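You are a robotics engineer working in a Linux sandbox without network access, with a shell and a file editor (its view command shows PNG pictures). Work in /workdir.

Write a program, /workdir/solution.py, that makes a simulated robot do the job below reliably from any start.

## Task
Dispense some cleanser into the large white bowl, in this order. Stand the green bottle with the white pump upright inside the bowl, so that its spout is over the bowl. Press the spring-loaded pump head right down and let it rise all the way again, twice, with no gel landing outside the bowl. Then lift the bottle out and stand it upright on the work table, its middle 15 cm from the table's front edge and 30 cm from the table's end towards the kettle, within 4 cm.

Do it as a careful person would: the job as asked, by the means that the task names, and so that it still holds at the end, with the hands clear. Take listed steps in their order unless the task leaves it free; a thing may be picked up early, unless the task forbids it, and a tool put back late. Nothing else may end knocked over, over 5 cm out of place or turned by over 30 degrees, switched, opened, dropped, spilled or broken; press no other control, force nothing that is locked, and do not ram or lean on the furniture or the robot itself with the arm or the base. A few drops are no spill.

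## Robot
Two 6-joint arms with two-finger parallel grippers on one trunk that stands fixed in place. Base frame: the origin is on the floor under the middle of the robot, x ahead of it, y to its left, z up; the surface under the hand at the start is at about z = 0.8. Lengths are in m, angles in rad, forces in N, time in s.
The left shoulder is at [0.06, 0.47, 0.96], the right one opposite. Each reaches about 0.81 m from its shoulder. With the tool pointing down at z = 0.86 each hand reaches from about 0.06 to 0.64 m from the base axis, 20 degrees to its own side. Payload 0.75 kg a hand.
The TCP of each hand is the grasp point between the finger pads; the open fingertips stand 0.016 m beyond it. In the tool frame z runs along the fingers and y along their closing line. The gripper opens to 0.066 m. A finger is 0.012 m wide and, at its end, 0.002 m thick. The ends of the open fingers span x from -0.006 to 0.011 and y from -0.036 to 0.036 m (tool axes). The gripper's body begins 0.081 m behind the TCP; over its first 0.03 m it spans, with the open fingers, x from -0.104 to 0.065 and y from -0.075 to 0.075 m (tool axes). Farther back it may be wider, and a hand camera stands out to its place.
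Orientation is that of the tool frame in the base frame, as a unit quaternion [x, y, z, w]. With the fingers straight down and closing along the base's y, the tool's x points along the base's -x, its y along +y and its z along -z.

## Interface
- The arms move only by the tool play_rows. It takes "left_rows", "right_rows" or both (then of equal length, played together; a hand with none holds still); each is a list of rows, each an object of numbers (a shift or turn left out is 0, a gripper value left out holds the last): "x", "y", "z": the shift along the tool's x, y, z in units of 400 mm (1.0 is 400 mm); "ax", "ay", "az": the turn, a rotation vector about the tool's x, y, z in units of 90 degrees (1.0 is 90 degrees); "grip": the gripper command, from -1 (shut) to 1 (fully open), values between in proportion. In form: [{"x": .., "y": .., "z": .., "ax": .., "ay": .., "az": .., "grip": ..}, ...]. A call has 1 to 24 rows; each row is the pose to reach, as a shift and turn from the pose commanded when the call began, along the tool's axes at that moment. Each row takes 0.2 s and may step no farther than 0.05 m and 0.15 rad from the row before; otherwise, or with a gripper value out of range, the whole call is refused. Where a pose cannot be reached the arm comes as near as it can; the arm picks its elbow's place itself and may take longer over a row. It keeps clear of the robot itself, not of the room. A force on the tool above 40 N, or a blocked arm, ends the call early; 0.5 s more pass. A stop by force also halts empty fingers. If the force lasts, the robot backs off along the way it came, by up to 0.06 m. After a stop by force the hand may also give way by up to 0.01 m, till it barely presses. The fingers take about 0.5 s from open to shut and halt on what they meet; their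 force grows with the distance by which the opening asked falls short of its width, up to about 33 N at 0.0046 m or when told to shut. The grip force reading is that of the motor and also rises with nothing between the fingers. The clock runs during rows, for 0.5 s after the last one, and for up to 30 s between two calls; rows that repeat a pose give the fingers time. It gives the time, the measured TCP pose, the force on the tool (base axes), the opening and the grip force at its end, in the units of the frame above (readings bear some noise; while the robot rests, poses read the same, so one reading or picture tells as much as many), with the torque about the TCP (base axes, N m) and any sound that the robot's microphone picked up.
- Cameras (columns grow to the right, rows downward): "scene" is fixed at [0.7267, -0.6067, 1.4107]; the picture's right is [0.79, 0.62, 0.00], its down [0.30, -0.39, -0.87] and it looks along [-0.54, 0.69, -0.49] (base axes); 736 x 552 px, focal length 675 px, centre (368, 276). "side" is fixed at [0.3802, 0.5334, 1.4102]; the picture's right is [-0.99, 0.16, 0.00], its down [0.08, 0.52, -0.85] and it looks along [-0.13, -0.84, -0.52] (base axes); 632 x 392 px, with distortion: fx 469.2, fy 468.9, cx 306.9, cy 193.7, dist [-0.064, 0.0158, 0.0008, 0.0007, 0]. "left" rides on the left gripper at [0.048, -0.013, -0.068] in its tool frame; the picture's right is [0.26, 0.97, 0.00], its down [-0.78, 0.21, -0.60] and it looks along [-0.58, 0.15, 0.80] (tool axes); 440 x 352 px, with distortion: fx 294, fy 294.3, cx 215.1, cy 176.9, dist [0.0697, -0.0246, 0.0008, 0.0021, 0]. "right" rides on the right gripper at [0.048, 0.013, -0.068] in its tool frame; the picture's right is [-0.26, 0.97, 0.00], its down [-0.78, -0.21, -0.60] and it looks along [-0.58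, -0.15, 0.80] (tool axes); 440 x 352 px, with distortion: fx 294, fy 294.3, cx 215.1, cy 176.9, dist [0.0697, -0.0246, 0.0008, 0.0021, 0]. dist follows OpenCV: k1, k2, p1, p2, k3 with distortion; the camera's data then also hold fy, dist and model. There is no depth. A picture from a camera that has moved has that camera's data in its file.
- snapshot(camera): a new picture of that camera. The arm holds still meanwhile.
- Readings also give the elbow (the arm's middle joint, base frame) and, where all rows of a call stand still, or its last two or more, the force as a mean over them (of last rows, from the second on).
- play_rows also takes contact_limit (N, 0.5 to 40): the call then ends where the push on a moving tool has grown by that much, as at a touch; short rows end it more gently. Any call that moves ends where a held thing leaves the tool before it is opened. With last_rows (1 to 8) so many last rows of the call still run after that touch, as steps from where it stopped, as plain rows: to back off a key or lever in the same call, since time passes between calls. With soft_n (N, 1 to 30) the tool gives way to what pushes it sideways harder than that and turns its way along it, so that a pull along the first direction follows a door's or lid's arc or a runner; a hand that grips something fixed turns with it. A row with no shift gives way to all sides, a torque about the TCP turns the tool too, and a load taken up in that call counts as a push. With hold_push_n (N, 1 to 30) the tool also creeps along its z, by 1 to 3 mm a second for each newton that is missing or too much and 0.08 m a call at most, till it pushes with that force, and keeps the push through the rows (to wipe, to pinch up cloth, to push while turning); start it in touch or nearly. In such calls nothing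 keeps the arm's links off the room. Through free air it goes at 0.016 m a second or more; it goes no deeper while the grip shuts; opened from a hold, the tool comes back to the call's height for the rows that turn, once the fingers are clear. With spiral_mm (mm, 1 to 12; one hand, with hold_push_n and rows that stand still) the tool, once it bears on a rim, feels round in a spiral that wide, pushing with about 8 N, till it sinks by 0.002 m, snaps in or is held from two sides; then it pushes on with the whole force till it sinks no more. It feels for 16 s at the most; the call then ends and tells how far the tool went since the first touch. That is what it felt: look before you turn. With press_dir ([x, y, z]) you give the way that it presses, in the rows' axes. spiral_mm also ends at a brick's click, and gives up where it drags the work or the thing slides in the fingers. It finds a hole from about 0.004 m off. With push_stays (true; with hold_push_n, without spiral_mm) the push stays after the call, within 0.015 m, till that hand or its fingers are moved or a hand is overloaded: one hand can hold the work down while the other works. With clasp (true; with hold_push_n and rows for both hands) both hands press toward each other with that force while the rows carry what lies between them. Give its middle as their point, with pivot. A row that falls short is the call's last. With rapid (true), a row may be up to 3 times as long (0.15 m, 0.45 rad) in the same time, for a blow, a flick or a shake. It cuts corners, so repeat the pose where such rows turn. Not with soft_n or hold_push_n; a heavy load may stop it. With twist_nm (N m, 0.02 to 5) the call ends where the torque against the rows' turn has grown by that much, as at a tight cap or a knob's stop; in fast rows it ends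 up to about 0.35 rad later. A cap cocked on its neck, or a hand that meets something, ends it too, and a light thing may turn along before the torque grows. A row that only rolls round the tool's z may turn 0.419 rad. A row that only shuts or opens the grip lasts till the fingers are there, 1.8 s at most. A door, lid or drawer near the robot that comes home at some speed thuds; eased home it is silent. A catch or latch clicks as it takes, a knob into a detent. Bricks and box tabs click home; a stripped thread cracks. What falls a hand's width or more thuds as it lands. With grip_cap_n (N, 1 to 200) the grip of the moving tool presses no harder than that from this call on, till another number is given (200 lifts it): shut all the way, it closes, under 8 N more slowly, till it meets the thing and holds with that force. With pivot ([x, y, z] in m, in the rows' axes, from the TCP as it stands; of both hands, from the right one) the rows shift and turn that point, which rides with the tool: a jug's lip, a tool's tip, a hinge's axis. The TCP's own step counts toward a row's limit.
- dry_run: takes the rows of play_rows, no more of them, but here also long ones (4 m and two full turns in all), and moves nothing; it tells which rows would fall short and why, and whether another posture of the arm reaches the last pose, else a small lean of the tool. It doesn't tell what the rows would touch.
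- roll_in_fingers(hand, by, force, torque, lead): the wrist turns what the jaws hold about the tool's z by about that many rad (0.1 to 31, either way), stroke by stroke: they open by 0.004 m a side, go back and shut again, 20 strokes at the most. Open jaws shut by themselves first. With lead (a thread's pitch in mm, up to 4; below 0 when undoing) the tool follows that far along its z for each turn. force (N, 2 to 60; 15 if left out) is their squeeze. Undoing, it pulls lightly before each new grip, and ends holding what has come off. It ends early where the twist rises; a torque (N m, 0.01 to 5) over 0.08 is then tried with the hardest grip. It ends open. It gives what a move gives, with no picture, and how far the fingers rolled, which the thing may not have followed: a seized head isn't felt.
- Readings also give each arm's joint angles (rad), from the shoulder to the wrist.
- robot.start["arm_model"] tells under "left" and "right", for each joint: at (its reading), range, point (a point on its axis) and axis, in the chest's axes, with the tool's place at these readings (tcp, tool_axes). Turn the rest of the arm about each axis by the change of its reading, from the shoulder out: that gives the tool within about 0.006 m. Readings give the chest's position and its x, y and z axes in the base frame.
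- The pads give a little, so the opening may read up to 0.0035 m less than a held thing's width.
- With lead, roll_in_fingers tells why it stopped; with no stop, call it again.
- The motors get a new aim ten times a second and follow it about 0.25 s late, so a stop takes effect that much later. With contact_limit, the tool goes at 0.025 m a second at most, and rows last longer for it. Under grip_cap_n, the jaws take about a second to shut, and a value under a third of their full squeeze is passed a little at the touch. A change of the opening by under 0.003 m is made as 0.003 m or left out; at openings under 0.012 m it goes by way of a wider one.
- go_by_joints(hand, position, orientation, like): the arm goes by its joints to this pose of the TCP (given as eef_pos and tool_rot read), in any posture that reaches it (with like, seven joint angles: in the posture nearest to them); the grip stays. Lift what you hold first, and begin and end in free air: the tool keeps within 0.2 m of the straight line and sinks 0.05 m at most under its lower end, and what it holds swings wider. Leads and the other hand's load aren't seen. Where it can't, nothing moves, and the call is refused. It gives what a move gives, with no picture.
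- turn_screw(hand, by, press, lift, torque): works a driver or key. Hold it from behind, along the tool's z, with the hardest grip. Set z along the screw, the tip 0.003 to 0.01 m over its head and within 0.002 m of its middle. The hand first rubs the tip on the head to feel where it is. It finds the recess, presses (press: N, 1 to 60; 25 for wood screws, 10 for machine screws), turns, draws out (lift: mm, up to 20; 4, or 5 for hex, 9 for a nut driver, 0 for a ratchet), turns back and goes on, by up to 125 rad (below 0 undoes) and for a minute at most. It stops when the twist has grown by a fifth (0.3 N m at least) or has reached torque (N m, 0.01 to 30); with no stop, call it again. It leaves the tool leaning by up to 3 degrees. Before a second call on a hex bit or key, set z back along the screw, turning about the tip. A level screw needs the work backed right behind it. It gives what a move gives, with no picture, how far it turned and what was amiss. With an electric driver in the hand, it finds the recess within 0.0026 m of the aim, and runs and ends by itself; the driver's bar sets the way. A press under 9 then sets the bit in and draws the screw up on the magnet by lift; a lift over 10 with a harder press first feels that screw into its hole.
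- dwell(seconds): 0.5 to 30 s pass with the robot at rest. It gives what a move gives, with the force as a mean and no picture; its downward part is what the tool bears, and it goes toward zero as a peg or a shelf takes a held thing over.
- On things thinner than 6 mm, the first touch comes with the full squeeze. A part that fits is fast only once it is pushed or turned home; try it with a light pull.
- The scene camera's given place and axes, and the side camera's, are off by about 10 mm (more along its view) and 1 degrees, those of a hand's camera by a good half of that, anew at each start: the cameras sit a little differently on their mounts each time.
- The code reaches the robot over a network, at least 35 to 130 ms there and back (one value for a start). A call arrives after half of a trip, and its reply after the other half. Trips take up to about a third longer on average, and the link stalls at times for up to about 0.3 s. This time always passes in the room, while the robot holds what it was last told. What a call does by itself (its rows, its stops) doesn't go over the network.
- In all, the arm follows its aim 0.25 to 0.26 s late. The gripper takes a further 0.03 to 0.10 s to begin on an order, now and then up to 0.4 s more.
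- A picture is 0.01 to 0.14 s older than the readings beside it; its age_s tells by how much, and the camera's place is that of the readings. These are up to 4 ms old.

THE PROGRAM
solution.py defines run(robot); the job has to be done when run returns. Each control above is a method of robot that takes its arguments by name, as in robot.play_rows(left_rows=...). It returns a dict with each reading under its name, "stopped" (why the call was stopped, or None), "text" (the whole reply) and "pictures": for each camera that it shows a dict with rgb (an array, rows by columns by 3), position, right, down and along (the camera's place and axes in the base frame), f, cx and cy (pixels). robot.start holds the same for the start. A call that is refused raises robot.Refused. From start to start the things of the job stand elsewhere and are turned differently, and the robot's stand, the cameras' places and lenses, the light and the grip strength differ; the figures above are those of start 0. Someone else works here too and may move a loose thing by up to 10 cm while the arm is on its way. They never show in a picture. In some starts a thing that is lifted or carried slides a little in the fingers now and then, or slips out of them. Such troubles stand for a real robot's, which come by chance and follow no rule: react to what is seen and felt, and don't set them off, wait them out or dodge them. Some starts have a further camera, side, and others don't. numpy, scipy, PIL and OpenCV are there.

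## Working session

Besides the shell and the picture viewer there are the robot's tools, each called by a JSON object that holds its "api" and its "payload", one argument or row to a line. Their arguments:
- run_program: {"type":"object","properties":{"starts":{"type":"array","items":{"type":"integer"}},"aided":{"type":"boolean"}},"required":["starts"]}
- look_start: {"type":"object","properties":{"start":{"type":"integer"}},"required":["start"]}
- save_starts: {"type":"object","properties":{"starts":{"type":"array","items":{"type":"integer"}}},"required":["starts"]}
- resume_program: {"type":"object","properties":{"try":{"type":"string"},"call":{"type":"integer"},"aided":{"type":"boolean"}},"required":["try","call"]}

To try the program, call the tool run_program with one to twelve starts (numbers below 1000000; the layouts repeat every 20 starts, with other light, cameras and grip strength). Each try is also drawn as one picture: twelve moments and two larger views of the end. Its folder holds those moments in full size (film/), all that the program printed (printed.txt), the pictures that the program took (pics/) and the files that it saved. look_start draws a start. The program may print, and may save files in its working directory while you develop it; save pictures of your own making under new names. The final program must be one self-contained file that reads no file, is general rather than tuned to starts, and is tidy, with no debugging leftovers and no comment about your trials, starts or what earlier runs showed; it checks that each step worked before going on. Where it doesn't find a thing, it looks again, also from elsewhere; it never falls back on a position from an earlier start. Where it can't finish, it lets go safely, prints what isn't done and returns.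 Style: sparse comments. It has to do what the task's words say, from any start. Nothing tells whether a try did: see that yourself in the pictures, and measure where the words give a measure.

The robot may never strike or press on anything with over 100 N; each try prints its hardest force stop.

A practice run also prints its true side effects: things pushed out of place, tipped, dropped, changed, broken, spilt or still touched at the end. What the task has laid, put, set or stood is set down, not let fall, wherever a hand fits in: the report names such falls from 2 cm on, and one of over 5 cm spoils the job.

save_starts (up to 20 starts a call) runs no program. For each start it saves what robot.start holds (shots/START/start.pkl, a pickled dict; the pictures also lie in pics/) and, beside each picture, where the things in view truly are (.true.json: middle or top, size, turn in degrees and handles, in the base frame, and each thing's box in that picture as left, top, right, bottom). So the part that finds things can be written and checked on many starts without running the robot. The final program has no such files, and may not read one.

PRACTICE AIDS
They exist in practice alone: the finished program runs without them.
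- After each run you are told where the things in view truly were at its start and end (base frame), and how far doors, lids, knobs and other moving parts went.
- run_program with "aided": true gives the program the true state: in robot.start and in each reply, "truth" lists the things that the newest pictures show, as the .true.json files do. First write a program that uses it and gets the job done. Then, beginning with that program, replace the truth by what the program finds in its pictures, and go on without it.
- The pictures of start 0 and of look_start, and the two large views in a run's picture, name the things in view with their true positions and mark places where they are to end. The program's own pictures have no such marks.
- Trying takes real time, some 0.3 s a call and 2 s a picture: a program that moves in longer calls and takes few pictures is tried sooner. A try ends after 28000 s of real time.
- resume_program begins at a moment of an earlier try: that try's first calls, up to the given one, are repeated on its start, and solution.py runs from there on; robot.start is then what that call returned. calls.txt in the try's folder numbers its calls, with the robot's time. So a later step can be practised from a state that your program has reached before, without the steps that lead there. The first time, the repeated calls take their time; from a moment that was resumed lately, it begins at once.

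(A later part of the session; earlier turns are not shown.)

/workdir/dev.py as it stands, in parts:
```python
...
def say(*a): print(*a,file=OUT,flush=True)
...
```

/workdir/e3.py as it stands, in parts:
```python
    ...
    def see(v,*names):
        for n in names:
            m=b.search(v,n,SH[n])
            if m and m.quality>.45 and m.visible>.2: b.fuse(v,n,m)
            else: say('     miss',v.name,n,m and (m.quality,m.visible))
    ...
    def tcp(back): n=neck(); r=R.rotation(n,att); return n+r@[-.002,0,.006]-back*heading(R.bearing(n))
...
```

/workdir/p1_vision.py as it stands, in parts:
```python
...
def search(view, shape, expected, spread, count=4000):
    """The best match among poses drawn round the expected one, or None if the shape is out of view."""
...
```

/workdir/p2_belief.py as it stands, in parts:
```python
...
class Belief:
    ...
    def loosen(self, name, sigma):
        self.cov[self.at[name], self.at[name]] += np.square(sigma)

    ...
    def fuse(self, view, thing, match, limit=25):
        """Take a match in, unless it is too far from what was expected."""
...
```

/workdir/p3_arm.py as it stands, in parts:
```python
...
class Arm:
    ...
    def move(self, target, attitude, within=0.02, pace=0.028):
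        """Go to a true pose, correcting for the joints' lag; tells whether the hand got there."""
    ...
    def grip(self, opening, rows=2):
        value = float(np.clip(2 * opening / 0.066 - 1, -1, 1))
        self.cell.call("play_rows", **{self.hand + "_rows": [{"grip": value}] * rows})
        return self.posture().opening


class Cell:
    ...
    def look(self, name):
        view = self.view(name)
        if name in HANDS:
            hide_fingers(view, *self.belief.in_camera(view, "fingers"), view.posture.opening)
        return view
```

```bash
cd /workdir && cat p2_belief.py p3_arm.py
```

```text
HANDS = ("right", "left")


class Posture:
    """A hand's pose as read, and how it would move with each joint."""

    def __init__(self, model, readings, hand):
        self.pos = np.array(readings[hand + "_eef_pos"], float)
        self.rot = Rotation.from_quat(readings[hand + "_tool_rot"]).as_matrix()
        self.opening = readings[hand + "_opening"]
        self.joints = np.array(readings[hand + "_joint angles"])
        rot, shift, axes, points = np.eye(3), np.zeros(3), [], []
        for axis, point, at, angle in zip(np.array(model["axis"]), np.array(model["point"]), model["at"], self.joints):
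            if axis.any():
                axes.append(rot @ axis)
                points.append(rot @ point + shift)
                step = turn(axis * (angle - at))
                rot, shift = rot @ step, shift + rot @ (point - step @ point)
        self.turns = np.array(axes).T
        self.shifts = np.cross(axes, rot @ model["tcp"] + shift - np.array(points)).T


class Belief:
    """A Kalman filter over where the things are and how far the arms and cameras are off their readings."""

    JOINTS = np.array([0.6, 0.4, 0.4, 2.0, 0.8, 4.0]) * DEG
    SLOP = np.array([0.0012] * 3 + [0.3 * DEG] * 3)

    def __init__(self, start):
        blocks = {"height": ([0.8], [0.003]),
                  "table": ([0.3, 0.43, 0], [0.06, 0.08, 2 * DEG]),
                  "bowl": ([0.42, -0.15, 0], [0.12, 0.2, 0.0005]),
                  "bottle": ([0.48, 0, 0, 0, 0], [0.12, 0.2, 0.0005, 0.002, 0.002])}
        for camera in ("scene", "side"):
            blocks[camera] = np.zeros(6), [0.01] * 3 + [0.8 * DEG] * 3
        self.mounts = {}
        for hand in HANDS:
            blocks[hand + " mount"] = np.zeros(6), [0.005] * 3 + [0.45 * DEG] * 3
            blocks[hand + " joints"] = np.zeros(6), self.JOINTS
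            blocks[hand + " slop"] = np.zeros(6), self.SLOP
            view, posture = View(hand, start["pictures"][hand]), Posture(start["arm_model"][hand], start, hand)
            self.mounts[hand] = posture.rot.T @ view.rot, posture.rot.T @ (view.pos - posture.pos)
        ends = np.cumsum([len(mean) for mean, _ in blocks.values()])
        self.at = {name: np.arange(end - len(blocks[name][0]), end) for name, end in zip(blocks, ends)}
        self.x = np.concatenate([mean for mean, _ in blocks.values()])
        self.cov = np.diag(np.concatenate([sigma for _, sigma in blocks.values()]) ** 2)

    def loosen(self, name, sigma):
        self.cov[self.at[name], self.at[name]] += np.square(sigma)

    def reset(self, name, mean, sigma):
        self.x[self.at[name]] = mean
        self.cov[self.at[name]] = self.cov[:, self.at[name]] = 0
        self.loosen(name, sigma)

    def arm_moved(self, hand, distance):
        keep, slop = np.exp(-distance / 0.15), self.at[hand + " slop"]
        self.x[slop] *= keep
        self.cov[slop] *= keep
        self.cov[:, slop] *= keep
        self.loosen(hand + " slop", self.SLOP * np.sqrt(1 - keep ** 2))

    def tool(self, hand, posture, x=None):
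        """The hand's true pose."""
        x = self.x if x is None else x
        joints, slop = x[self.at[hand + " joints"]], x[self.at[hand + " slop"]]
        return turn(posture.turns @ joints + slop[3:]) @ posture.rot, posture.pos + posture.shifts @ joints + slop[:3]

    def mount(self, hand, x):
        error, (rot, shift) = x[self.at[hand + " mount"]], self.mounts[hand]
        return turn(error[3:]) @ rot, shift + error[:3]

    def camera(self, view, x):
        if view.name not in HANDS:
            error = x[self.at[view.name]]
            return turn(error[3:]) @ view.rot, view.pos + error[:3]
        (tool_rot, tool_pos), (rot, shift) = self.tool(view.name, view.posture, x), self.mount(view.name, x)
        return tool_rot @ rot, tool_pos + tool_rot @ shift

    def pose(self, thing, x=None):
        x = self.x if x is None else x
        v, top = x[self.at[thing]], UP * x[self.at["height"]]
        if thing == "table":
            return turn(UP * v[2]), top + [v[0], v[1], 0]
        return (turn([v[3], v[4], 0]) if thing == "bottle" else np.eye(3)), top + v[:3]

    def in_camera(self, view, thing, x=None):
        x = self.x if x is None else x
        if thing == "fingers":
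            rot, shift = self.mount(view.name, x)
            return rot.T, -rot.T @ shift
        (camera_rot, camera_pos), (rot, pos) = self.camera(view, x), self.pose(thing, x)
        return camera_rot.T @ rot, camera_rot.T @ (pos - camera_pos)

    def spread(self, view, thing, shape):
        first = self.in_camera(view, thing)[0]

        def place(x):
            rot, shift = self.in_camera(view, thing, x)
            return np.r_[rot @ shape.middle + shift, turn_of(rot @ first.T)]

        slope = jacobian(place, self.x)
        return slope @ self.cov @ slope.T

    def search(self, view, thing, shape, count=3000):
        spread = 2 * self.spread(view, thing, shape) + np.diag(np.square([0.002] * 3 + [0.5 * DEG] * 3))
        return search(view, shape, self.in_camera(view, thing), spread, count)

    def fuse(self, view, thing, match, limit=25):
        """Take a match in, unless it is too far from what was expected."""
        information = match.information / max(1, match.hits.sum() / 12)
        flaw = np.diag(np.square([0.0004] * 3 + [0.25 * DEG] * 3))
        information = np.linalg.solve(np.eye(6) + information @ flaw, information)
        x = self.x
        for _ in range(3):
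            slope = jacobian(lambda y: match.gap(*self.in_camera(view, thing, y)), x)
            gap = match.gap(*self.in_camera(view, thing, x)) + slope @ (self.x - x)
            weight = np.linalg.solve(np.eye(6) + information @ slope @ self.cov @ slope.T, information)
            gain = self.cov @ slope.T @ weight
            x = self.x - gain @ gap
        match.misfit = gap @ weight @ gap
        if match.misfit > limit:
            return False
        cov = self.cov - gain @ slope @ self.cov
        self.x, self.cov = x, (cov + cov.T) / 2
        return True


LEVEL = np.array([[0.0, 0, 1], [0, 1, 0], [-1, 0, 0]])


class Trouble(Exception):
    pass


def heading(angle):
    return np.array([np.cos(angle), np.sin(angle), 0])


def wrap(angle):
    return (angle + np.pi) % (2 * np.pi) - np.pi


class Arm:
    """One arm. Its attitude is (pitch down, swing to the left, roll), counted from the line shoulder - hand."""

    def __init__(self, cell, hand):
        self.cell, self.hand = cell, hand
        self.model = cell.readings["arm_model"][hand]
        points = np.array(self.model["point"])
        self.shoulder = points[1] + cell.readings["chest position"]
        self.span = np.linalg.norm(points[3] - points[1]) + np.linalg.norm(points[5] - points[3])
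        self.length = np.linalg.norm(self.model["tcp"] - points[5])

    def posture(self):
        return Posture(self.model, self.cell.readings, self.hand)

    def pose(self):
        return self.cell.belief.tool(self.hand, self.posture())

    def bearing(self, pos):
        return np.arctan2(pos[1] - self.shoulder[1], pos[0] - self.shoulder[0])

    def rotation(self, pos, attitude):
        pitch, swing, roll = attitude
        return turn(UP * self.bearing(pos)) @ LEVEL @ Rotation.from_euler("YXZ", [pitch, -swing, roll]).as_matrix()

    def attitude(self, pos, rot):
        return Rotation.from_matrix(LEVEL.T @ turn(-UP * self.bearing(pos)) @ rot).as_euler("YXZ") * [1, -1, 1]

    def reaches(self, pos, attitude):
        wrist = pos - self.length * self.rotation(pos, attitude)[:, 2] - self.shoulder
        return np.linalg.norm(wrist) < self.span - 0.004 and np.linalg.norm(wrist[:2]) > 0.12

    def play(self, poses, **options):
        """Play poses as steps from the pose as read, so that the arm's present lag is carried along."""
        before = self.posture()
        rot, pos = before.rot, before.pos
        for first in range(0, len(poses), 24):
            rows = []
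            for next_rot, next_pos in poses[first:first + 24]:
                values = np.r_[rot.T @ (next_pos - pos) / 0.4, turn_of(rot.T @ next_rot) / (np.pi / 2)]
                rows.append(dict(zip(("x", "y", "z", "ax", "ay", "az"), values.tolist())))
            reply = self.cell.call("play_rows", **{self.hand + "_rows": rows}, **options)
            rot, pos = next_rot, next_pos
            if reply["stopped"]:
                break
        after = self.posture()
        moved = np.linalg.norm(after.pos - before.pos) + 0.15 * np.linalg.norm(turn_of(after.rot @ before.rot.T))
        self.cell.belief.arm_moved(self.hand, moved)
        return reply["stopped"]

    def step(self, target, attitude, pace=0.028, **options):
        """One eased, straight move towards a true pose; gives why it was stopped, if it was."""
        now, (true_rot, true_pos) = self.posture(), self.pose()
        error = turn_of(now.rot.T @ true_rot)
        end = target - (true_pos - now.pos)
        begin = self.attitude(now.pos, now.rot)
        change = wrap(np.array(attitude) - [error[1], 0, error[2]] - begin)
        turning = np.linalg.norm(change) + abs(wrap(self.bearing(end) - self.bearing(now.pos)))
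        count = int(max(np.linalg.norm(end - now.pos) / pace, turning / 0.08)) + 2
        poses = []
        for share in (1 - np.cos(np.linspace(0, np.pi, count + 1)[1:])) / 2:
            pos = now.pos + share * (end - now.pos)
            poses.append((self.rotation(pos, begin + share * change), pos))
        return self.play(poses, **options)

    def move(self, target, attitude, within=0.02, pace=0.028):
        """Go to a true pose, correcting for the joints' lag; tells whether the hand got there."""
        for _ in range(5):
            if self.step(target, attitude, pace):
                return False
            if np.linalg.norm(self.pose()[1] - target) < within:
                return True
        return np.linalg.norm(self.pose()[1] - target) < 2 * within

    def grip(self, opening, rows=2):
        value = float(np.clip(2 * opening / 0.066 - 1, -1, 1))
        self.cell.call("play_rows", **{self.hand + "_rows": [{"grip": value}] * rows})
        return self.posture().opening


class Cell:
    """The robot, its latest readings and what it believes."""

    def __init__(self, robot):
        self.robot, self.readings = robot, dict(robot.start)
        self.belief = Belief(robot.start)
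        self.arms = {hand: Arm(self, hand) for hand in HANDS}
        self.fixed = [name for name in ("scene", "side") if name in robot.start["pictures"]]

    def call(self, control, **arguments):
        reply = getattr(self.robot, control)(**arguments)
        self.readings.update(reply)
        return reply

    def view(self, name, picture=None):
        view = View(name, picture or self.call("snapshot", camera=name)["pictures"][name])
        if name in HANDS:
            view.posture = self.arms[name].posture()
            rot, shift = self.belief.mounts[name]
            view.posture.rot = view.rot @ rot.T
            view.posture.pos = view.pos - view.posture.rot @ shift
        return view

    def look(self, name):
        view = self.view(name)
        if name in HANDS:
            hide_fingers(view, *self.belief.in_camera(view, "fingers"), view.posture.opening)
        return view
```

```bash
cd /workdir && cat e3.py dev.py t_seen.py util.py
```

```text
def run(robot):
    c=Cell(robot); b=c.belief; T=things(robot.start); R=c.arms['right']; L=c.arms['left']
    SH={'bottle':BOTTLE,'bowl':BOWL,'table':TABLE}
    def see(v,*names):
        for n in names:
            m=b.search(v,n,SH[n])
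            if m and m.quality>.45 and m.visible>.2: b.fuse(v,n,m)
            else: say('     miss',v.name,n,m and (m.quality,m.visible))
    for h in HANDS:
        v=c.view(h,robot.start['pictures'][h]); b.fuse(v,'fingers',b.search(v,'fingers',finger_shape(v.posture.opening)))
    b.reset('bottle',T['cleanser bottle']['centre'][:2]+[0,0,0],[.02,.02,.0005,.002,.002]); b.reset('bowl',T['splash bowl']['centre'][:2]+[0],[.02,.02,.0005])
    L.move(np.array([.22,.3,1.15]),(85*DEG,0,0)); R.move(np.array([.24,-.16,1.13]),(85*DEG,0,40*DEG))
    see(c.look('right'),'bottle','bowl'); see(c.look('scene'),'bottle','bowl','table'); see(c.look('left'),'bottle','table')
    P=14*DEG; att=(P,0,0)
    def neck(): r,p=b.pose('bottle'); return p+r@[0,0,.139]
    def tcp(back): n=neck(); r=R.rotation(n,att); return n+r@[-.002,0,.006]-back*heading(R.bearing(n))
    R.move(tcp(.15)+UP*.07,(50*DEG,0,0)); see(c.look('right'),'bottle')
    R.move(tcp(.08)+UP*.005,(20*DEG,0,0),.004); see(c.look('right'),'bottle')
    R.move(tcp(.04),att,.002); see(c.look('right'),'bottle')
    R.move(tcp(0),att,.0015); see(c.look('right'),'bottle'); R.move(tcp(0),att,.0015)
    R.grip(0); see(c.look('right'),'bottle')
    def inhand():
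        r,p=R.pose(); br,bp=b.pose('bottle'); return r.T@br[:,2],r.T@(bp-p)
    def carry(to,within=.02,pace=.015):
        ax,off=inhand(); r=R.rotation(to,att); r0,p0=R.pose()
        R.move(to-turn(UP*(R.bearing(to)-R.bearing(p0)))@r0@off,att,within,pace)
        r,p=R.pose(); a=r@ax; b.reset('bottle',np.r_[p+r@off-UP*b.x[0],-a[1],a[0]],[.004]*3+[.03]*2)
    carry(b.pose('bottle')[1]+UP*.015,.003); see(c.look('right'),'bottle'); see(c.look('scene'),'bottle'); say('inhand',*inhand())
    carry(b.pose('bottle')[1]+UP*.08); see(c.look('right'),'bottle'); say('inhand',*inhand())
    carry(b.pose('bowl')[1]+UP*.095,.003)
    W=b.pose('bowl')[1]
    L.move(np.array([W[0]-.1,W[1]+.3,1.05]),(65*DEG,0,15*DEG))
    see(c.look('right'),'bottle'); see(c.look('scene'),'bottle','bowl'); see(c.look('left'),'bottle','bowl'); say('inhand',*inhand())
    carry(b.pose('bowl')[1]+UP*.025,.0015); see(c.look('right'),'bottle'); see(c.look('scene'),'bottle','bowl'); see(c.look('left'),'bottle','bowl')
    carry(b.pose('bowl')[1]+UP*.018,.0015)
    for k in range(8):
        n=R.posture(); R.play([(n.rot,n.pos-UP*.003)]); c.look('right')
    n=R.posture(); R.play([(n.rot,n.pos+UP*.004)])
    R.grip(.05); R.grip(.066); b.loosen('bottle',[.005,.005,.02,.03,.03]); see(c.look('right'),'bottle')
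    R.move(tcp(.08),att,.004); see(c.look('right'),'bottle'); see(c.look('scene'),'bottle','bowl'); see(c.look('left'),'bottle','bowl')


import pickle, builtins, time
np.set_printoptions(precision=4, suppress=True, linewidth=200)
LOG=[]; OUT=open('dev.txt','w')
def say(*a): print(*a,file=OUT,flush=True)
def things(r):
    t=r.get('truth') or []; t=t['things'] if isinstance(t,dict) else t
    return {x['name']:x for x in t}
_call=Cell.call
def call(self,control,**k):
    r=_call(self,control,**k); e={a:b for a,b in self.readings.items() if a not in('pictures','arm_model')}
    e['control']=control; e['args']=k
    if control=='snapshot': e['pictures']=r['pictures']
    LOG.append(e); T=things(r)
    if control!='snapshot':
        for h in HANDS:
            if h+'_rows' in k:
                a=self.arms[h]; R,p=a.pose(); n=k[h+'_rows']
                tb=T.get('cleanser bottle',{}); tw=T.get('splash bowl',{})
                say(f"#{len(LOG)} {r['clock']:.1f} {h[0]} n{len(n)} d{np.linalg.norm([n[-1].get(c,0) for c in 'xyz'])*400:.1f}",(p*1000).round(1),np.degrees(a.attitude(p,R)).round(1),'q',a.posture().joints[4:6].round(2),'F',r[h+'_contact_force'],'op',r[h+'_opening'],r[h+'_grip_force'],r['stopped'] or '',*([tb.get('centre'),tb.get('tilt'),tw.get('centre'),T.get('cleanser pump',{}).get('now')] if T else []),*[f'{a}:{b}' for a,b in r.items() if 'sound' in a or 'heard' in a or 'micro' in a])
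    return r
Cell.call=call
_fuse=Belief.fuse
def fuse(self,view,thing,m,*a,**k):
    ok=_fuse(self,view,thing,m,*a,**k)
    say(f'     fuse {view.name} {thing} q{m.quality:.2f} v{m.visible:.2f} mis{m.misfit:.1f} {ok}',(self.x[self.at[thing]]*1000).round(1) if thing in self.at else '')
    return ok
Belief.fuse=fuse
SEEN=[]
_search=search
def search(view,shape,*a,**k):
    m=_search(view,shape,*a,**k)
    if not any(v is view for v,_,_ in SEEN): SEEN.append((view,len(LOG),[]))
    if m: next(s for s in SEEN if s[0] is view)[2].append(m)
    return m
_run=run
def run(robot):
    try: _run(robot)
    finally:
        pickle.dump((robot.start,LOG),open('log.pkl','wb'))
        pickle.dump([(v.name,n,v.rgb,v.maps[...,2]>0,[(m.px,m.hits,m.quality,m.visible) for m in ms]) for v,n,ms in SEEN],open('seen.pkl','wb'))
import pickle,sys,cv2,numpy as np
S=pickle.load(open(sys.argv[1]+'/seen.pkl','rb')); sel=eval(sys.argv[2]) if len(sys.argv)>2 else range(len(S)); ims=[]
for i in sel:
    if i>=len(S): continue
    name,n,rgb,ok,ms=S[i]; im=rgb[:,:,::-1].copy(); im[~ok]//=2
    for px,hits,q,v in ms:
        for p,w in zip(px,hits):
            if abs(p).max()<3000: cv2.circle(im,tuple(p.round().astype(int)),1,(255,0,0) if w>.5 else (0,0,255),-1)
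    im=cv2.resize(im,(440,352),interpolation=cv2.INTER_AREA)
    cv2.putText(im,f'{i} #{n} {name} '+' '.join(f'{q:.2f}/{v:.2f}' for _,_,q,v in ms),(3,14),0,.45,(0,0,0),3); cv2.putText(im,f'{i} #{n} {name} '+' '.join(f'{q:.2f}/{v:.2f}' for _,_,q,v in ms),(3,14),0,.45,(0,255,255),1); ims.append(im)
c=min(len(ims),int(sys.argv[3]) if len(sys.argv)>3 else 4)
while len(ims)%c: ims.append(np.zeros_like(ims[0]))
cv2.imwrite('v/seen.jpg',np.vstack([np.hstack(ims[j:j+c]) for j in range(0,len(ims),c)])); print(len(S))
import json,pickle,glob,numpy as np,cv2
def load(i):
    s=pickle.load(open(f'shots/{i}/start.pkl','rb'))
    T={}
    for f in glob.glob(f'shots/{i}/pics/*.true.json'):
        for t in json.load(open(f))['things']: T[t['name']]=t
    return s,T
def proj(c,P):
    P=np.atleast_2d(P)-np.array(c['position'])
    z=P@np.array(c['along']); x=P@np.array(c['right'])/z; y=P@np.array(c['down'])/z
    if c.get('dist') is not None:
        k1,k2,p1,p2,k3=c['dist']; r2=x*x+y*y; g=1+k1*r2+k2*r2**2+k3*r2**3
        x,y=x*g+2*p1*x*y+p2*(r2+2*x*x), y*g+p1*(r2+2*y*y)+2*p2*x*y
    return np.stack([c['cx']+c['f']*x,c['cy']+c.get('fy',c['f'])*y],-1)
```

{"api": "run_program", "payload": {
  "starts": [0],
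  "aided": true
}}

```text
start 0: the program ran to its end; ended at 73 s after 70 calls; force stops 0; side effects: cleanser was dragged, not carried; picture: runs/005_start0/film.png
truly, at the start (base frame, m): cleanser bottle middle [0.46, 0.009, 0.871], turned 15.0 degrees; splash bowl middle [0.388, -0.221, 0.833], turned -65.0 degrees; cleanser pump middle [0.468, 0.011, 0.975], slid to -0.0 (shut 0.0, open 0.013); work table top [0.608, -0.269, 0.8], turned 180.0 degrees; timer dial middle [0.555, -0.165, 0.837], turned to 0.0 degrees (shut 0.0, open 180.0); wind-up timer middle [0.555, -0.165, 0.814], turned -90.0 degrees
truly, at the end (base frame, m): cleanser bottle middle [0.518, 0.018, 0.871], turned 19.0 degrees; splash bowl middle [0.388, -0.221, 0.833], turned -65.0 degrees; cleanser pump middle [0.526, 0.021, 0.975], slid to -0.0 (shut 0.0, open 0.013); work table top [0.608, -0.269, 0.8], turned 180.0 degrees; timer dial middle [0.555, -0.165, 0.837], turned to 0.0 degrees (shut 0.0, open 180.0); wind-up timer middle [0.555, -0.165, 0.814], turned -90.0 degrees; mask practice form middle [0.625, -0.325, 0.838], turned 180.0 degrees; measuring jug middle [0.61, 0.24, 0.872], turned -80.0 degrees; lower mask half middle [0.563, -0.6, 0.805], its own corners [[0.521, -0.546, 0.804], [0.521, -0.654, 0.804], [0.602, -0.707, 0.804], [0.603, -0.494, 0.804]], 100% lying open; bottle cap middle [0.75, -0.11, 0.932], turned -90.0 degrees
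truly, parts that move: cleanser pump slides from 0 (shut) to 13 (open) mm: -0 at the start, -0 to -0 on the way, -0 at the end; timer dial turns from 0 (shut) to 180 (open) degrees: 0 at the start, 0 to 0 on the way, 0 at the end; work table brush drawer slides from 0 (shut) to 328 (open) mm: 0 at the start, 0 to 0 on the way, 0 at the end
```

```bash
cd /workdir && cut -c1-220 runs/005_start0/dev.txt | head -90; python3 t_seen.py runs/005_start0 "range(2,14)" 4
```

```text
     fuse right fingers q0.98 v0.98 mis0.7 True 
     fuse left fingers q0.97 v0.96 mis1.8 True 
#1 4.6 l n18 d236.3 [ 220.9  299.1 1149.3] [84.8 -0.2 -0.3] q [0.   1.79] F [6.9, -9.6, 7.5] op 0.0661 0.0  [0.46, 0.009, 0.871] 0 [0.388, -0.221, 0.833] -0.0
#2 6.5 r n6 d42.7 [ 242.  -157.7 1125.2] [86.1 -0.  40.4] q [0.   1.72] F [7.5, 13.1, 8.6] op 0.0661 0.0  [0.46, 0.009, 0.871] 0 [0.388, -0.221, 0.833] -0.0
     fuse right bottle q0.91 v1.00 mis1.4 True [466.3   0.9  -0.    0.1   0. ]
     fuse right bowl q1.00 v0.90 mis0.5 True [ 385.  -225.8    0. ]
     fuse scene bottle q0.84 v1.00 mis1.0 True [456.8   5.5  -0.    0.2   0.1]
     fuse scene bowl q0.99 v0.80 mis0.4 True [ 385.2 -223.5    0. ]
     fuse scene table q1.00 v1.00 mis1.8 True [229.1 385.2  -6.1]
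     fuse left bottle q0.75 v1.00 mis2.1 True [457.3   4.7  -0.    0.2   0.1]
     fuse left table q0.89 v0.53 mis0.6 True [228.  390.   -4.6]
#6 12.8 r n15 d177.5 [ 362.1 -102.  1024.7] [48.9  0.1 -0.3] q [0.02 0.57] F [-0.5, 0.3, 6.1] op 0.0661 0.1  [0.46, 0.009, 0.871] 0 [0.388, -0.221, 0.833] -0.0
     fuse right bottle q0.93 v0.74 mis1.0 True [460.2   7.7  -0.    0.2   0.1]
#8 15.8 r n8 d108.7 [409.7 -45.3 944. ] [20.   0.5 -0.2] q [-0.02 -0.44] F [0.9, 1.4, 7.9] op 0.0661 0.1  [0.518, 0.018, 0.871] 0 [0.388, -0.221, 0.833] -0.0
#9 16.8 r n2 d4.7 [413.7 -48.8 943.4] [20.   0.7  0.2] q [-0.02 -0.44] F [1.6, 0.5, 3.9] op 0.0661 0.0  [0.518, 0.018, 0.871] 0 [0.388, -0.221, 0.833] -0.0
     miss right bottle (np.float64(0.20524375567297717), np.float64(0.5921375921375921))
#11 18.9 r n3 d39.6 [437.6 -22.2 935.6] [14.7  0.5  0.3] q [-0.   -0.55] F [-7.2, -9.7, 5.5] op 0.0661 0.1  [0.518, 0.018, 0.871] 0 [0.388, -0.221, 0.833] -0.0
#12 19.9 r n2 d5.9 [439.4 -18.  939.1] [14.   0.1  0.1] q [ 0.01 -0.55] F [-6.8, -10.3, 5.1] op 0.0661 0.1  [0.518, 0.018, 0.871] 0 [0.388, -0.221, 0.833] -0.0
     miss right bottle (np.float64(0.21903329217985432), np.float64(0.5477582846003899))
#14 21.7 r n3 d39.4 [463.3  13.5 941.1] [13.4  0.2 -0.1] q [ 0.   -0.48] F [-10.0, -11.0, 2.7] op 0.0661 0.1  [0.518, 0.018, 0.871] 0 [0.388, -0.221, 0.833] -0.0
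#15 22.7 r n2 d1.9 [463.4  13.9 940.3] [13.9  0.5  0.2] q [-0.01 -0.47] F [-9.7, -8.2, 3.5] op 0.0661 0.0  [0.518, 0.018, 0.871] 0 [0.388, -0.221, 0.833] -0.0
#16 23.7 r n2 d1.8 [464.1  12.9 938. ] [14.4  0.2  0.2] q [ 0.   -0.46] F [-8.2, -9.8, 1.5] op 0.0661 0.0  [0.518, 0.018, 0.871] 0 [0.388, -0.221, 0.833] -0.0
#17 24.8 r n2 d1.7 [464.2  12.9 938.1] [14.4  0.3  0.1] q [ 0.   -0.46] F [-5.3, -3.6, 3.7] op 0.0661 0.0  [0.518, 0.018, 0.871] 0 [0.388, -0.221, 0.833] -0.0
#18 25.8 r n2 d1.6 [465.4  12.5 940.4] [13.7  0.4  0. ] q [-0.01 -0.47] F [-2.9, -1.8, 4.6] op 0.0661 0.2  [0.518, 0.018, 0.871] 0 [0.388, -0.221, 0.833] -0.0
     miss right bottle (np.float64(0.09885471953442816), np.float64(0.43112244897959184))
#20 27.4 r n2 d1.4 [465.8  12.3 940.7] [13.6  0.4  0.2] q [-0.   -0.47] F [1.7, 1.2, 3.6] op 0.0661 0.1  [0.518, 0.018, 0.871] 0 [0.388, -0.221, 0.833] -0.0
#21 28.4 r n2 d1.9 [465.7  12.1 939.1] [14.   0.2  0.2] q [ 0.01 -0.46] F [1.8, 0.3, 0.6] op 0.0661 0.0  [0.518, 0.018, 0.871] 0 [0.388, -0.221, 0.833] -0.0
#22 29.4 r n2 d1.7 [464.2  12.8 938.3] [14.2  0.3 -0.1] q [ 0.   -0.46] F [2.5, 2.2, -0.1] op 0.0661 0.0  [0.518, 0.018, 0.871] 0 [0.388, -0.221, 0.833] -0.0
#23 30.9 r n2 d0.0 [462.8  13.6 938.2] [14.2  0.4 -0.1] q [-0.   -0.47] F [0.6, 0.7, 0.1] op 0.0 25.5  [0.518, 0.018, 0.871] 0 [0.388, -0.221, 0.833] -0.0
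     miss right bottle (np.float64(0.2824997637006972), np.float64(0.09461235216819974))
#25 32.8 r n3 d15.0 [461.6  12.2 933.4] [16.   0.4  0.1] q [-0.   -0.43] F [6.2, 6.6, -9.3] op 0.0 26.1  [0.518, 0.018, 0.871] 0 [0.388, -0.221, 0.833] -0.0
#26 34.0 r n3 d19.9 [462.   12.7 949.8] [14.4  0.4  0. ] q [-0.   -0.43] F [0.7, 1.9, -10.1] op 0.0 26.0  [0.518, 0.018, 0.871] 0 [0.388, -0.221, 0.833] -0.0
#27 35.0 r n2 d3.6 [463.1  12.9 952.7] [13.9  0.1  0.4] q [ 0.02 -0.44] F [2.8, 0.8, -7.0] op 0.0 25.7  [0.518, 0.018, 0.871] 0 [0.388, -0.221, 0.833] -0.0
     miss right bottle (np.float64(0.26578073916227923), np.float64(0.13275613275613277))
     miss scene bottle (np.float64(0.17956161499023438), np.float64(1.0))
inhand [-0.9695  0.0005 -0.245 ] [ 0.1353 -0.0018  0.0277]
#30 38.1 r n7 d80.0 [ 461.9   13.1 1033.6] [13.9  0.3  0.1] q [-0.01 -0.22] F [-0.5, 0.9, -10.2] op 0.0 26.0  [0.518, 0.018, 0.871] 0 [0.388, -0.221, 0.833] -0.0
     miss right bottle (np.float64(0.05659514874011486), np.float64(0.1847545219638243))
inhand [-0.9695  0.0005 -0.245 ] [ 0.1353 -0.0018  0.0277]
#32 43.0 r n18 d241.4 [ 393.  -217.4 1041.6] [12.6  0.5  0.9] q [-0.01 -0.42] F [11.2, 8.4, -2.3] op 0.0 26.1  [0.518, 0.018, 0.871] 0 [0.388, -0.221, 0.833] -0.0
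#33 44.0 r n2 d8.5 [ 391.1 -218.6 1037.1] [13.3 -0.1  0.2] q [ 0.02 -0.42] F [9.2, 4.7, -3.9] op 0.0 26.2  [0.518, 0.018, 0.871] 0 [0.388, -0.221, 0.833] -0.0
#34 45.1 r n2 d3.9 [ 388.6 -216.5 1036.3] [13.5  0.6  0.2] q [-0.02 -0.42] F [4.6, 6.5, 1.6] op 0.0 25.9  [0.518, 0.018, 0.871] 0 [0.388, -0.221, 0.833] -0.0
#35 46.2 r n2 d3.8 [ 390.2 -218.6 1034.5] [13.9  0.4 -0.1] q [-0.02 -0.41] F [-1.9, 1.1, 1.7] op 0.0 25.6  [0.518, 0.018, 0.871] 0 [0.388, -0.221, 0.833] -0.0
#36 49.0 l n11 d256.7 [ 285.5   80.7 1050.8] [65.7  1.5 16.8] q [-0.    1.07] F [-6.1, 12.9, -4.6] op 0.0661 0.1  [0.518, 0.018, 0.871] 0 [0.388, -0.221, 0.833] -0.0
     miss right bottle (np.float64(0.09164181020524767), np.float64(0.18485237483953787))
     miss scene bottle (np.float64(0.16092556494253654), np.float64(1.0))
     fuse scene bowl q0.97 v0.80 mis0.2 True [ 387.4 -222.1    0.1]
     miss left bottle (np.float64(0.22217323905543276), np.float64(1.0))
     fuse left bowl q0.73 v1.00 mis1.7 True [ 387.5 -221.1    0.1]
inhand [-0.9698  0.0003 -0.2438] [ 0.1352 -0.0012  0.0277]
#40 53.2 r n6 d71.1 [ 391.8 -215.4  968.1] [13.5  0.3  0. ] q [ 0.   -0.72] F [2.0, 0.7, 8.8] op 0.0 26.0  [0.518, 0.018, 0.871] 0 [0.388, -0.221, 0.833] -0.0
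#41 54.2 r n2 d4.9 [ 390.7 -215.7  964.4] [13.8  0.5  0.3] q [-0.   -0.74] F [-1.0, 0.8, 6.7] op 0.0 25.8  [0.518, 0.018, 0.871] 0 [0.388, -0.221, 0.833] -0.0
#42 55.2 r n2 d1.6 [ 391.6 -217.1  964.3] [13.7  0.5  0.3] q [-0.   -0.74] F [0.0, -0.5, 4.6] op 0.0 25.2  [0.518, 0.018, 0.871] 0 [0.388, -0.221, 0.833] -0.0
     miss right bottle (np.float64(0.13785510465323206), np.float64(0.10285006195786865))
     miss scene bottle (np.float64(0.1704713821411133), np.float64(1.0))
     fuse scene bowl q0.96 v0.80 mis0.2 True [ 387.6 -221.1    0.1]
     miss left bottle (np.float64(0.2362535772189288), np.float64(1.0))
     fuse left bowl q0.79 v1.00 mis0.5 True [ 387.4 -220.6    0.1]
#46 58.2 r n2 d7.8 [ 391.5 -217.3  955.4] [14.1  0.3  0.4] q [ 0.   -0.76] F [2.2, 1.6, 8.4] op 0.0 25.9  [0.518, 0.018, 0.871] 0 [0.388, -0.221, 0.833] -0.0
#47 59.0 r n1 d3.0 [ 391.5 -217.3  951.9] [14.1  0.3  0.4] q [ 0.   -0.78] F [0.9, 1.2, 7.9] op 0.0 26.0  [0.518, 0.018, 0.871] 0 [0.388, -0.221, 0.833] -0.0
#49 60.0 r n1 d3.0 [ 391.7 -217.1  949.7] [14.1  0.3  0.4] q [ 0.   -0.79] F [1.1, 1.2, 8.8] op 0.0 26.9  [0.518, 0.018, 0.871] 0 [0.388, -0.221, 0.833] -0.0
#51 60.9 r n1 d3.0 [ 391.4 -217.3  946.4] [14.1  0.3  0.4] q [ 0.   -0.81] F [1.4, 2.0, 8.4] op 0.0 26.2  [0.518, 0.018, 0.871] 0 [0.388, -0.221, 0.833] -0.0
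#53 61.9 r n1 d3.0 [ 391.5 -217.2  943.4] [14.1  0.3  0.5] q [ 0.   -0.82] F [0.6, 2.5, 9.2] op 0.0 25.8  [0.518, 0.018, 0.871] 0 [0.388, -0.221, 0.833] -0.0
#55 62.9 r n1 d3.0 [ 391.  -217.8  940.5] [14.1  0.3  0.4] q [ 0.   -0.84] F [0.5, 2.5, 8.1] op 0.0 25.7  [0.518, 0.018, 0.871] 0 [0.388, -0.221, 0.833] -0.0
#57 63.8 r n1 d3.0 [ 390.9 -217.6  937.4] [14.1  0.3  0.4] q [ 0.   -0.85] F [1.8, 2.1, 8.3] op 0.0 26.0  [0.518, 0.018, 0.871] 0 [0.388, -0.221, 0.833] -0.0
#59 64.8 r n1 d3.0 [ 391.  -217.6  934.2] [14.1  0.4  0.3] q [ 0.   -0.87] F [1.7, 2.5, 8.7] op 0.0 26.1  [0.518, 0.018, 0.871] 0 [0.388, -0.221, 0.833] -0.0
#61 65.7 r n1 d3.0 [ 391.  -217.4  931.8] [14.1  0.3  0.3] q [ 0.   -0.87] F [1.4, 1.8, 8.8] op 0.0 26.2  [0.518, 0.018, 0.871] 0 [0.388, -0.221, 0.833] -0.0
#63 66.7 r n1 d4.0 [ 390.8 -217.9  929.1] [14.7  0.4  0.4] q [ 0.   -0.87] F [3.0, 3.2, -4.0] op 0.0 26.0  [0.518, 0.018, 0.871] 0 [0.388, -0.221, 0.833] -0.0
#64 68.1 r n2 d0.0 [ 390.6 -218.   928.9] [14.8  0.4  0.4] q [ 0.   -0.87] F [5.4, 3.3, -3.2] op 0.05 0.0  [0.518, 0.018, 0.871] 0 [0.388, -0.221, 0.833] -0.0
#65 69.3 r n2 d0.0 [ 390.3 -218.2  928.4] [14.9  0.3  0.5] q [ 0.   -0.87] F [2.6, 1.7, -5.9] op 0.0658 0.1  [0.518, 0.018, 0.871] 0 [0.388, -0.221, 0.833] -0.0
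     miss right bottle (np.float64(0.04159108438799458), np.float64(0.4183535762483131))
#67 71.4 r n4 d83.4 [ 330.3 -265.8  955.9] [14.2  0.5 -0.1] q [-0.01 -0.8 ] F [8.7, 6.8, -11.8] op 0.0658 0.1  [0.518, 0.018, 0.871] 0 [0.388, -0.221, 0.833] -0.0
     miss right bottle (np.float64(0.6223501431739936), np.float64(0.1544502617801047))
     miss scene bottle (np.float64(0.21072597129672183), np.float64(1.0))
     fuse scene bowl q0.97 v0.80 mis0.1 True [ 387.4 -220.6    0.1]
     miss left bottle (np.float64(0.3767135316962438), np.float64(1.0))
     fuse left bowl q0.81 v1.00 mis0.3 True [ 387.2 -220.3    0.1]
23
```

View /workdir/v/seen.jpg

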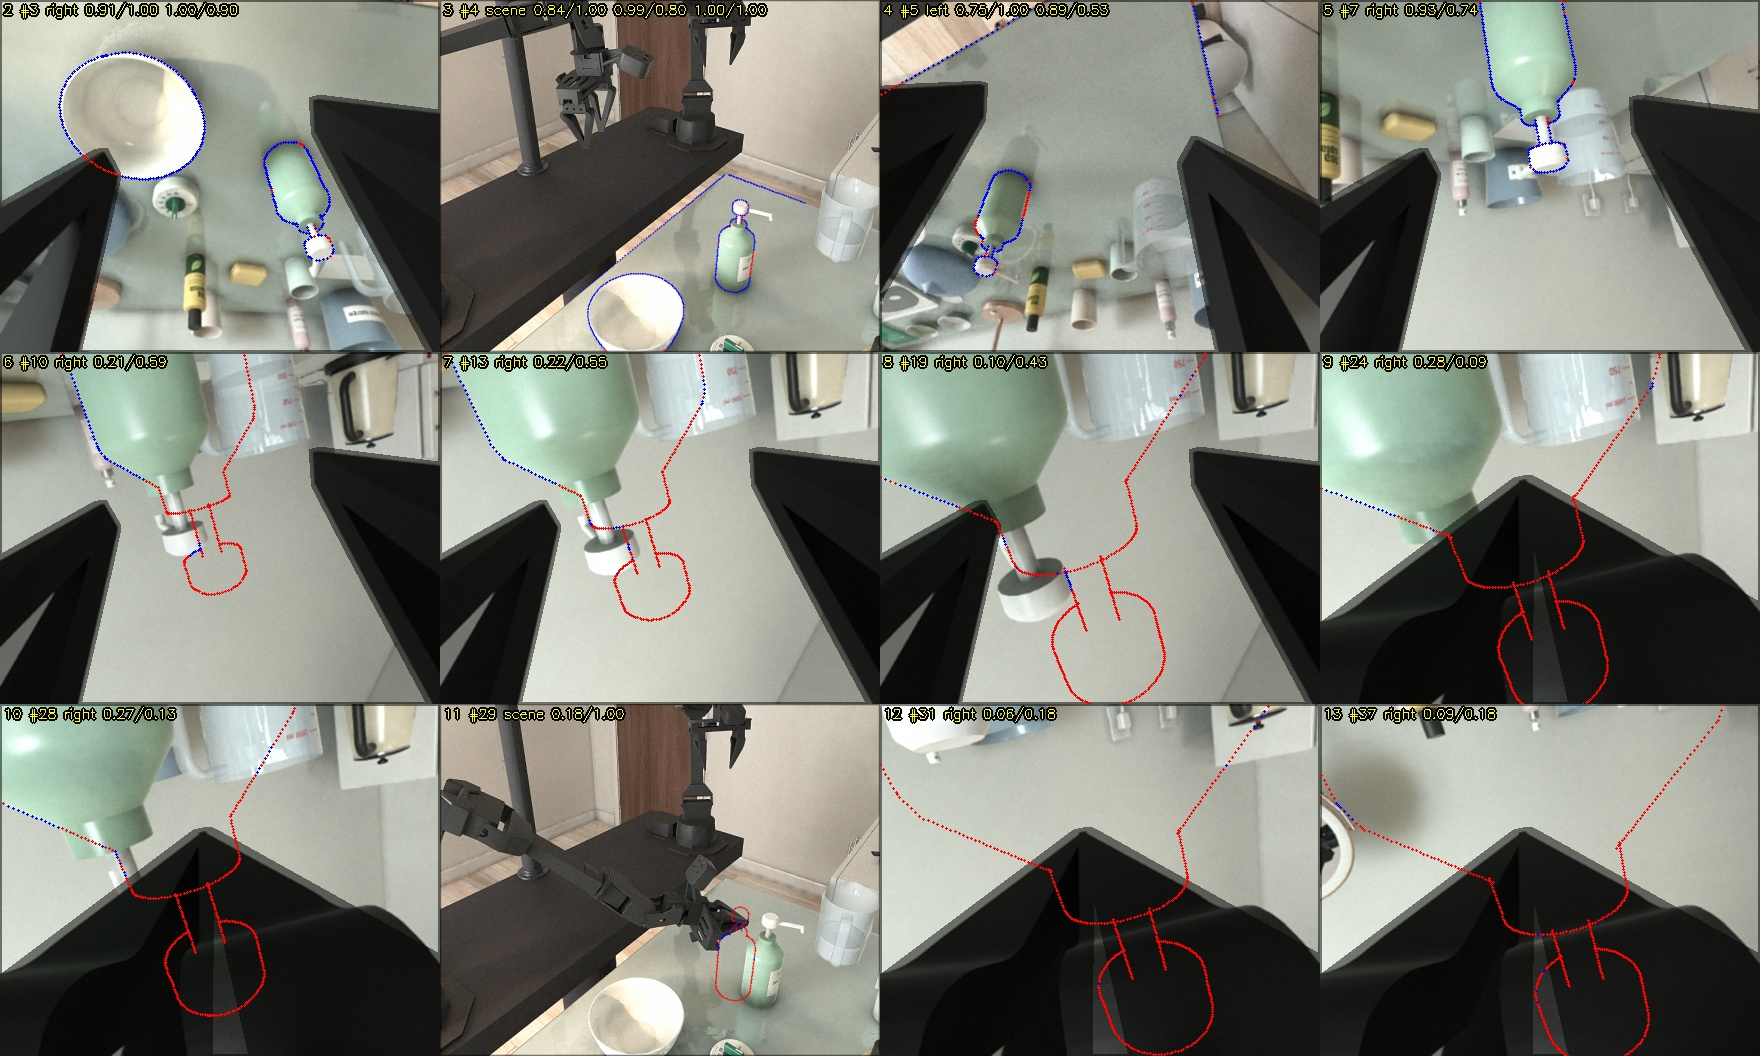

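```bash
cd /workdir && python3 - <<'E'
s=open('e3.py').read()
s=s.replace("""            else: say('     miss',v.name,n,m and (m.quality,m.visible))
""","""            else:
                say('     miss',v.name,n,m and (round(m.quality,2),round(m.visible,2)))
                if n=='bottle' and free[0]:
                    keep=b.x.copy(),b.cov.copy(); b.loosen(n,[.05,.05,0,0,0]); m=b.search(v,n,SH[n],8000)
                    if not(m and m.quality>.55 and m.visible>.3 and b.fuse(v,n,m)): b.x,b.cov=keep
""").replace("    def see(","    free=[True]\n    def see(").replace("    R.grip(0);","    free[0]=False; R.grip(0);")
s=s.replace("R.move(tcp(.04),att,.002);","R.move(tcp(.08),att,.004); see(c.look('right'),'bottle'); R.move(tcp(.04),att,.002);")
open('e3.py','w').write(s)
E
cat p1_vision.py p2_belief.py p3_arm.py e3.py dev.py > solution.py
```

```text
(no output)
```

{"api": "run_program", "payload": {
  "starts": [0],
  "aided": true
}}

```text
start 0: the program ran to its end; ended at 82 s after 76 calls; force stops 0; side effects: cleanser was dragged, not carried; picture: runs/006_start0/film.png
truly, at the start (base frame, m): cleanser bottle middle [0.46, 0.009, 0.871], turned 15.0 degrees; splash bowl middle [0.388, -0.221, 0.833], turned -65.0 degrees; cleanser pump middle [0.468, 0.011, 0.975], slid to -0.0 (shut 0.0, open 0.013); work table top [0.608, -0.269, 0.8], turned 180.0 degrees; timer dial middle [0.555, -0.165, 0.837], turned to 0.0 degrees (shut 0.0, open 180.0); wind-up timer middle [0.555, -0.165, 0.814], turned -90.0 degrees
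truly, at the end (base frame, m): cleanser bottle middle [0.488, -0.053, 0.871], turned -18.0 degrees; splash bowl middle [0.388, -0.221, 0.833], turned -65.0 degrees; cleanser pump middle [0.496, -0.056, 0.975], slid to -0.0 (shut 0.0, open 0.013); work table top [0.608, -0.269, 0.8], turned 180.0 degrees; timer dial middle [0.555, -0.165, 0.837], turned to 0.0 degrees (shut 0.0, open 180.0); wind-up timer middle [0.555, -0.165, 0.814], turned -90.0 degrees; mask practice form middle [0.625, -0.325, 0.838], turned 180.0 degrees; measuring jug middle [0.61, 0.24, 0.872], turned -80.0 degrees
truly, parts that move: cleanser pump slides from 0 (shut) to 13 (open) mm: -0 at the start, -0 to -0 on the way, -0 at the end; timer dial turns from 0 (shut) to 180 (open) degrees: 0 at the start, 0 to 0 on the way, 0 at the end; work table brush drawer slides from 0 (shut) to 328 (open) mm: 0 at the start, 0 to 0 on the way, 0 at the end
```

```bash
cd /workdir && cut -c1-190 runs/006_start0/dev.txt | sed -n 11,50p; python3 t_seen.py runs/006_start0 "range(5,13)" 4
```

```text
     fuse left table q0.88 v0.53 mis0.6 True [227.9 390.4  -4.8]
#6 13.1 r n15 d177.6 [ 361.8 -101.9 1024. ] [49.   0.  -0.2] q [0.01 0.57] F [-0.3, 0.1, 6.1] op 0.0661 0.1  [0.46, 0.009, 0.871] 0 [0.388, -0.221, 0.833] -0.0
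     fuse right bottle q0.90 v0.74 mis1.2 True [460.2   8.   -0.    0.2   0. ]
#8 15.9 r n8 d108.5 [409.5 -46.  943.5] [20.6  0.5 -0.1] q [-0.01 -0.42] F [-1.4, -1.5, 5.2] op 0.0661 0.1  [0.47, -0.07, 0.871] 0 [0.388, -0.221, 0.833] -0.0
#9 16.9 r n2 d4.3 [413.7 -47.8 944.9] [19.4  0.7  0.1] q [-0.01 -0.45] F [1.8, 2.2, 5.9] op 0.0661 0.0  [0.47, -0.07, 0.871] 0 [0.388, -0.221, 0.833] -0.0
     miss right bottle (np.float64(0.05), np.float64(0.55))
#11 19.2 r n3 d5.2 [415.1 -49.4 940.2] [14.3  0.2  0.3] q [ 0.01 -0.62] F [2.5, 0.7, 6.7] op 0.0661 0.1  [0.47, -0.07, 0.871] 0 [0.388, -0.221, 0.833] -0.0
     miss right bottle (np.float64(0.06), np.float64(0.54))
#13 21.3 r n3 d39.3 [435.9 -19.4 938.9] [13.8  0.2 -0.2] q [ 0.01 -0.56] F [-9.9, -11.2, 5.8] op 0.0658 0.0  [0.483, -0.052, 0.871] 1 [0.388, -0.221, 0.833] -0.0
#14 22.4 r n2 d3.2 [437.5 -15.9 939.9] [13.9  0.6  0.1] q [-0.01 -0.55] F [-9.8, -9.2, 4.8] op 0.0658 0.1  [0.484, -0.05, 0.872] 2 [0.388, -0.221, 0.833] -0.0
#15 23.4 r n2 d2.2 [438.4 -16.3 940.1] [13.8  0.6  0. ] q [-0.01 -0.55] F [-4.3, -1.6, 6.6] op 0.0658 0.0  [0.485, -0.05, 0.872] 2 [0.388, -0.221, 0.833] -0.0
     miss right bottle (np.float64(0.01), np.float64(0.53))
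#17 25.9 r n3 d39.0 [464.8  11.1 945.4] [13.3  0.1 -0.3] q [ 0.01 -0.47] F [-8.9, -10.4, 6.0] op 0.0658 0.0  [0.5, -0.035, 0.878] 17 [0.388, -0.221, 0.833] -0.0
#18 26.9 r n2 d5.9 [464.9  14.3 944.6] [13.3  0.5 -0.6] q [-0.01 -0.47] F [-8.3, -7.6, 11.0] op 0.0658 0.0  [0.5, -0.033, 0.878] 18 [0.388, -0.221, 0.833] -0.0
#19 27.9 r n2 d5.1 [465.4  14.1 944.7] [13.4  0.1 -0.3] q [ 0.01 -0.46] F [-4.5, -6.1, 9.5] op 0.0658 0.0  [0.5, -0.033, 0.878] 18 [0.388, -0.221, 0.833] -0.0
#20 28.9 r n2 d5.2 [464.6  14.8 944.6] [13.5  0.3 -0.2] q [-0.   -0.46] F [2.1, 4.6, 13.5] op 0.0658 0.1  [0.5, -0.033, 0.878] 18 [0.388, -0.221, 0.833] -0.0
#21 30.0 r n2 d5.2 [464.2  15.1 944.6] [13.4  0.4 -0.2] q [-0.01 -0.47] F [2.2, 6.8, 15.5] op 0.0658 0.0  [0.5, -0.033, 0.878] 18 [0.388, -0.221, 0.833] -0.0
     miss right bottle (np.float64(0.04), np.float64(0.35))
#23 32.8 r n2 d5.3 [464.2  14.  944.4] [13.2  0.5 -0.1] q [-0.01 -0.47] F [3.7, 4.9, 16.6] op 0.0658 0.1  [0.5, -0.033, 0.878] 18 [0.388, -0.221, 0.833] -0.0
#24 33.8 r n2 d4.8 [464.4  13.8 944.3] [13.2  0.5 -0.1] q [-0.   -0.47] F [4.0, 6.1, 16.9] op 0.0658 0.1  [0.5, -0.033, 0.878] 18 [0.388, -0.221, 0.833] -0.0
#25 34.8 r n2 d4.6 [463.9  13.6 944.3] [13.5  0.4 -0.3] q [-0.   -0.46] F [0.6, 4.3, 17.7] op 0.0658 0.0  [0.5, -0.034, 0.878] 17 [0.388, -0.221, 0.833] -0.0
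#26 35.8 r n2 d4.6 [464.3  13.1 944.2] [13.5  0.2 -0.1] q [ 0.   -0.46] F [1.2, 2.7, 20.9] op 0.0658 0.0  [0.5, -0.034, 0.878] 17 [0.388, -0.221, 0.833] -0.0
#27 37.0 r n2 d4.4 [463.5  13.5 943.9] [13.6  0.4 -0.4] q [-0.01 -0.46] F [-1.4, 4.3, 23.1] op 0.0658 0.0  [0.5, -0.034, 0.878] 17 [0.388, -0.221, 0.833] -0.0
#28 38.4 r n2 d0.0 [462.    3.4 896.9] [19.3  0.2  3.8] q [ 0.01 -0.44] F [-0.1, 2.4, 3.5] op 0.0 25.4  [0.488, -0.053, 0.871] 0 [0.388, -0.221, 0.833] -0.0
     miss right bottle (np.float64(0.27), np.float64(0.22))
#30 40.2 r n3 d15.0 [461.2   2.8 906.9] [14.7  0.3  0.7] q [ 0.01 -0.55] F [1.8, 4.9, 3.5] op 0.0 25.6  [0.488, -0.053, 0.871] 0 [0.388, -0.221, 0.833] -0.0
#31 41.3 r n2 d5.1 [461.6   2.9 907.7] [14.4  0.6 -0.2] q [-0.01 -0.55] F [1.3, 3.6, 2.2] op 0.0 25.0  [0.488, -0.053, 0.871] 0 [0.388, -0.221, 0.833] -0.0
#32 42.3 r n2 d4.3 [462.6   1.8 908.2] [14.2  0.2  0.2] q [ 0.   -0.56] F [5.2, 4.4, -2.4] op 0.0 25.2  [0.488, -0.053, 0.871] 0 [0.388, -0.221, 0.833] -0.0
#33 43.4 r n2 d4.1 [462.    2.  907.3] [14.4  0.2  0.1] q [ 0.01 -0.55] F [-1.8, -3.3, -4.2] op 0.0 24.4  [0.488, -0.053, 0.871] 0 [0.388, -0.221, 0.833] -0.0
#34 44.4 r n2 d4.8 [460.9   2.9 907.3] [14.6  0.4 -0. ] q [-0.   -0.55] F [-2.6, -1.1, -5.8] op 0.0 25.4  [0.488, -0.053, 0.871] 0 [0.388, -0.221, 0.833] -0.0
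     miss right bottle (np.float64(0.2), np.float64(0.2))
     miss scene bottle (np.float64(0.25), np.float64(1.0))
inhand [-0.9417  0.0626 -0.3307] [ 0.0905 -0.0017  0.0342]
#37 47.6 r n7 d80.0 [460.3   1.6 979.1] [14.4  0.3  0.2] q [-0.   -0.38] F [0.4, 0.3, -10.2] op 0.0 25.7  [0.488, -0.053, 0.871] 0 [0.388, -0.221, 0.833] -0.0
     miss right bottle (np.float64(0.13), np.float64(0.18))
inhand [-0.9417  0.0625 -0.3305] [ 0.0905 -0.0017  0.0342]
#39 52.4 r n18 d243.6 [ 380.8 -224.4 1000.6] [12.7  0.7  0.7] q [-0.02 -0.61] F [9.9, 8.5, -5.6] op 0.0 25.4  [0.488, -0.053, 0.871] 0 [0.388, -0.221, 0.833] -0.0
#40 53.5 r n2 d9.9 [ 378.4 -228.9  995.1] [13.3  0.2  0.4] q [ 0.   -0.61] F [9.0, 4.9, -4.0] op 0.0 24.3  [0.488, -0.053, 0.871] 0 [0.388, -0.221, 0.833] -0.0
#41 54.6 r n2 d3.9 [ 377.7 -228.1  994.9] [13.2  0.5  0.3] q [-0.   -0.61] F [0.4, 2.1, 4.1] op 0.0 25.6  [0.488, -0.053, 0.871] 0 [0.388, -0.221, 0.833] -0.0
#42 55.6 r n2 d3.5 [ 376.9 -227.9  993.5] [13.6  0.  -0. ] q [ 0.01 -0.61] F [-3.7, -5.4, 3.3] op 0.0 25.1  [0.488, -0.053, 0.871] 0 [0.388, -0.221, 0.833] -0.0
24
```

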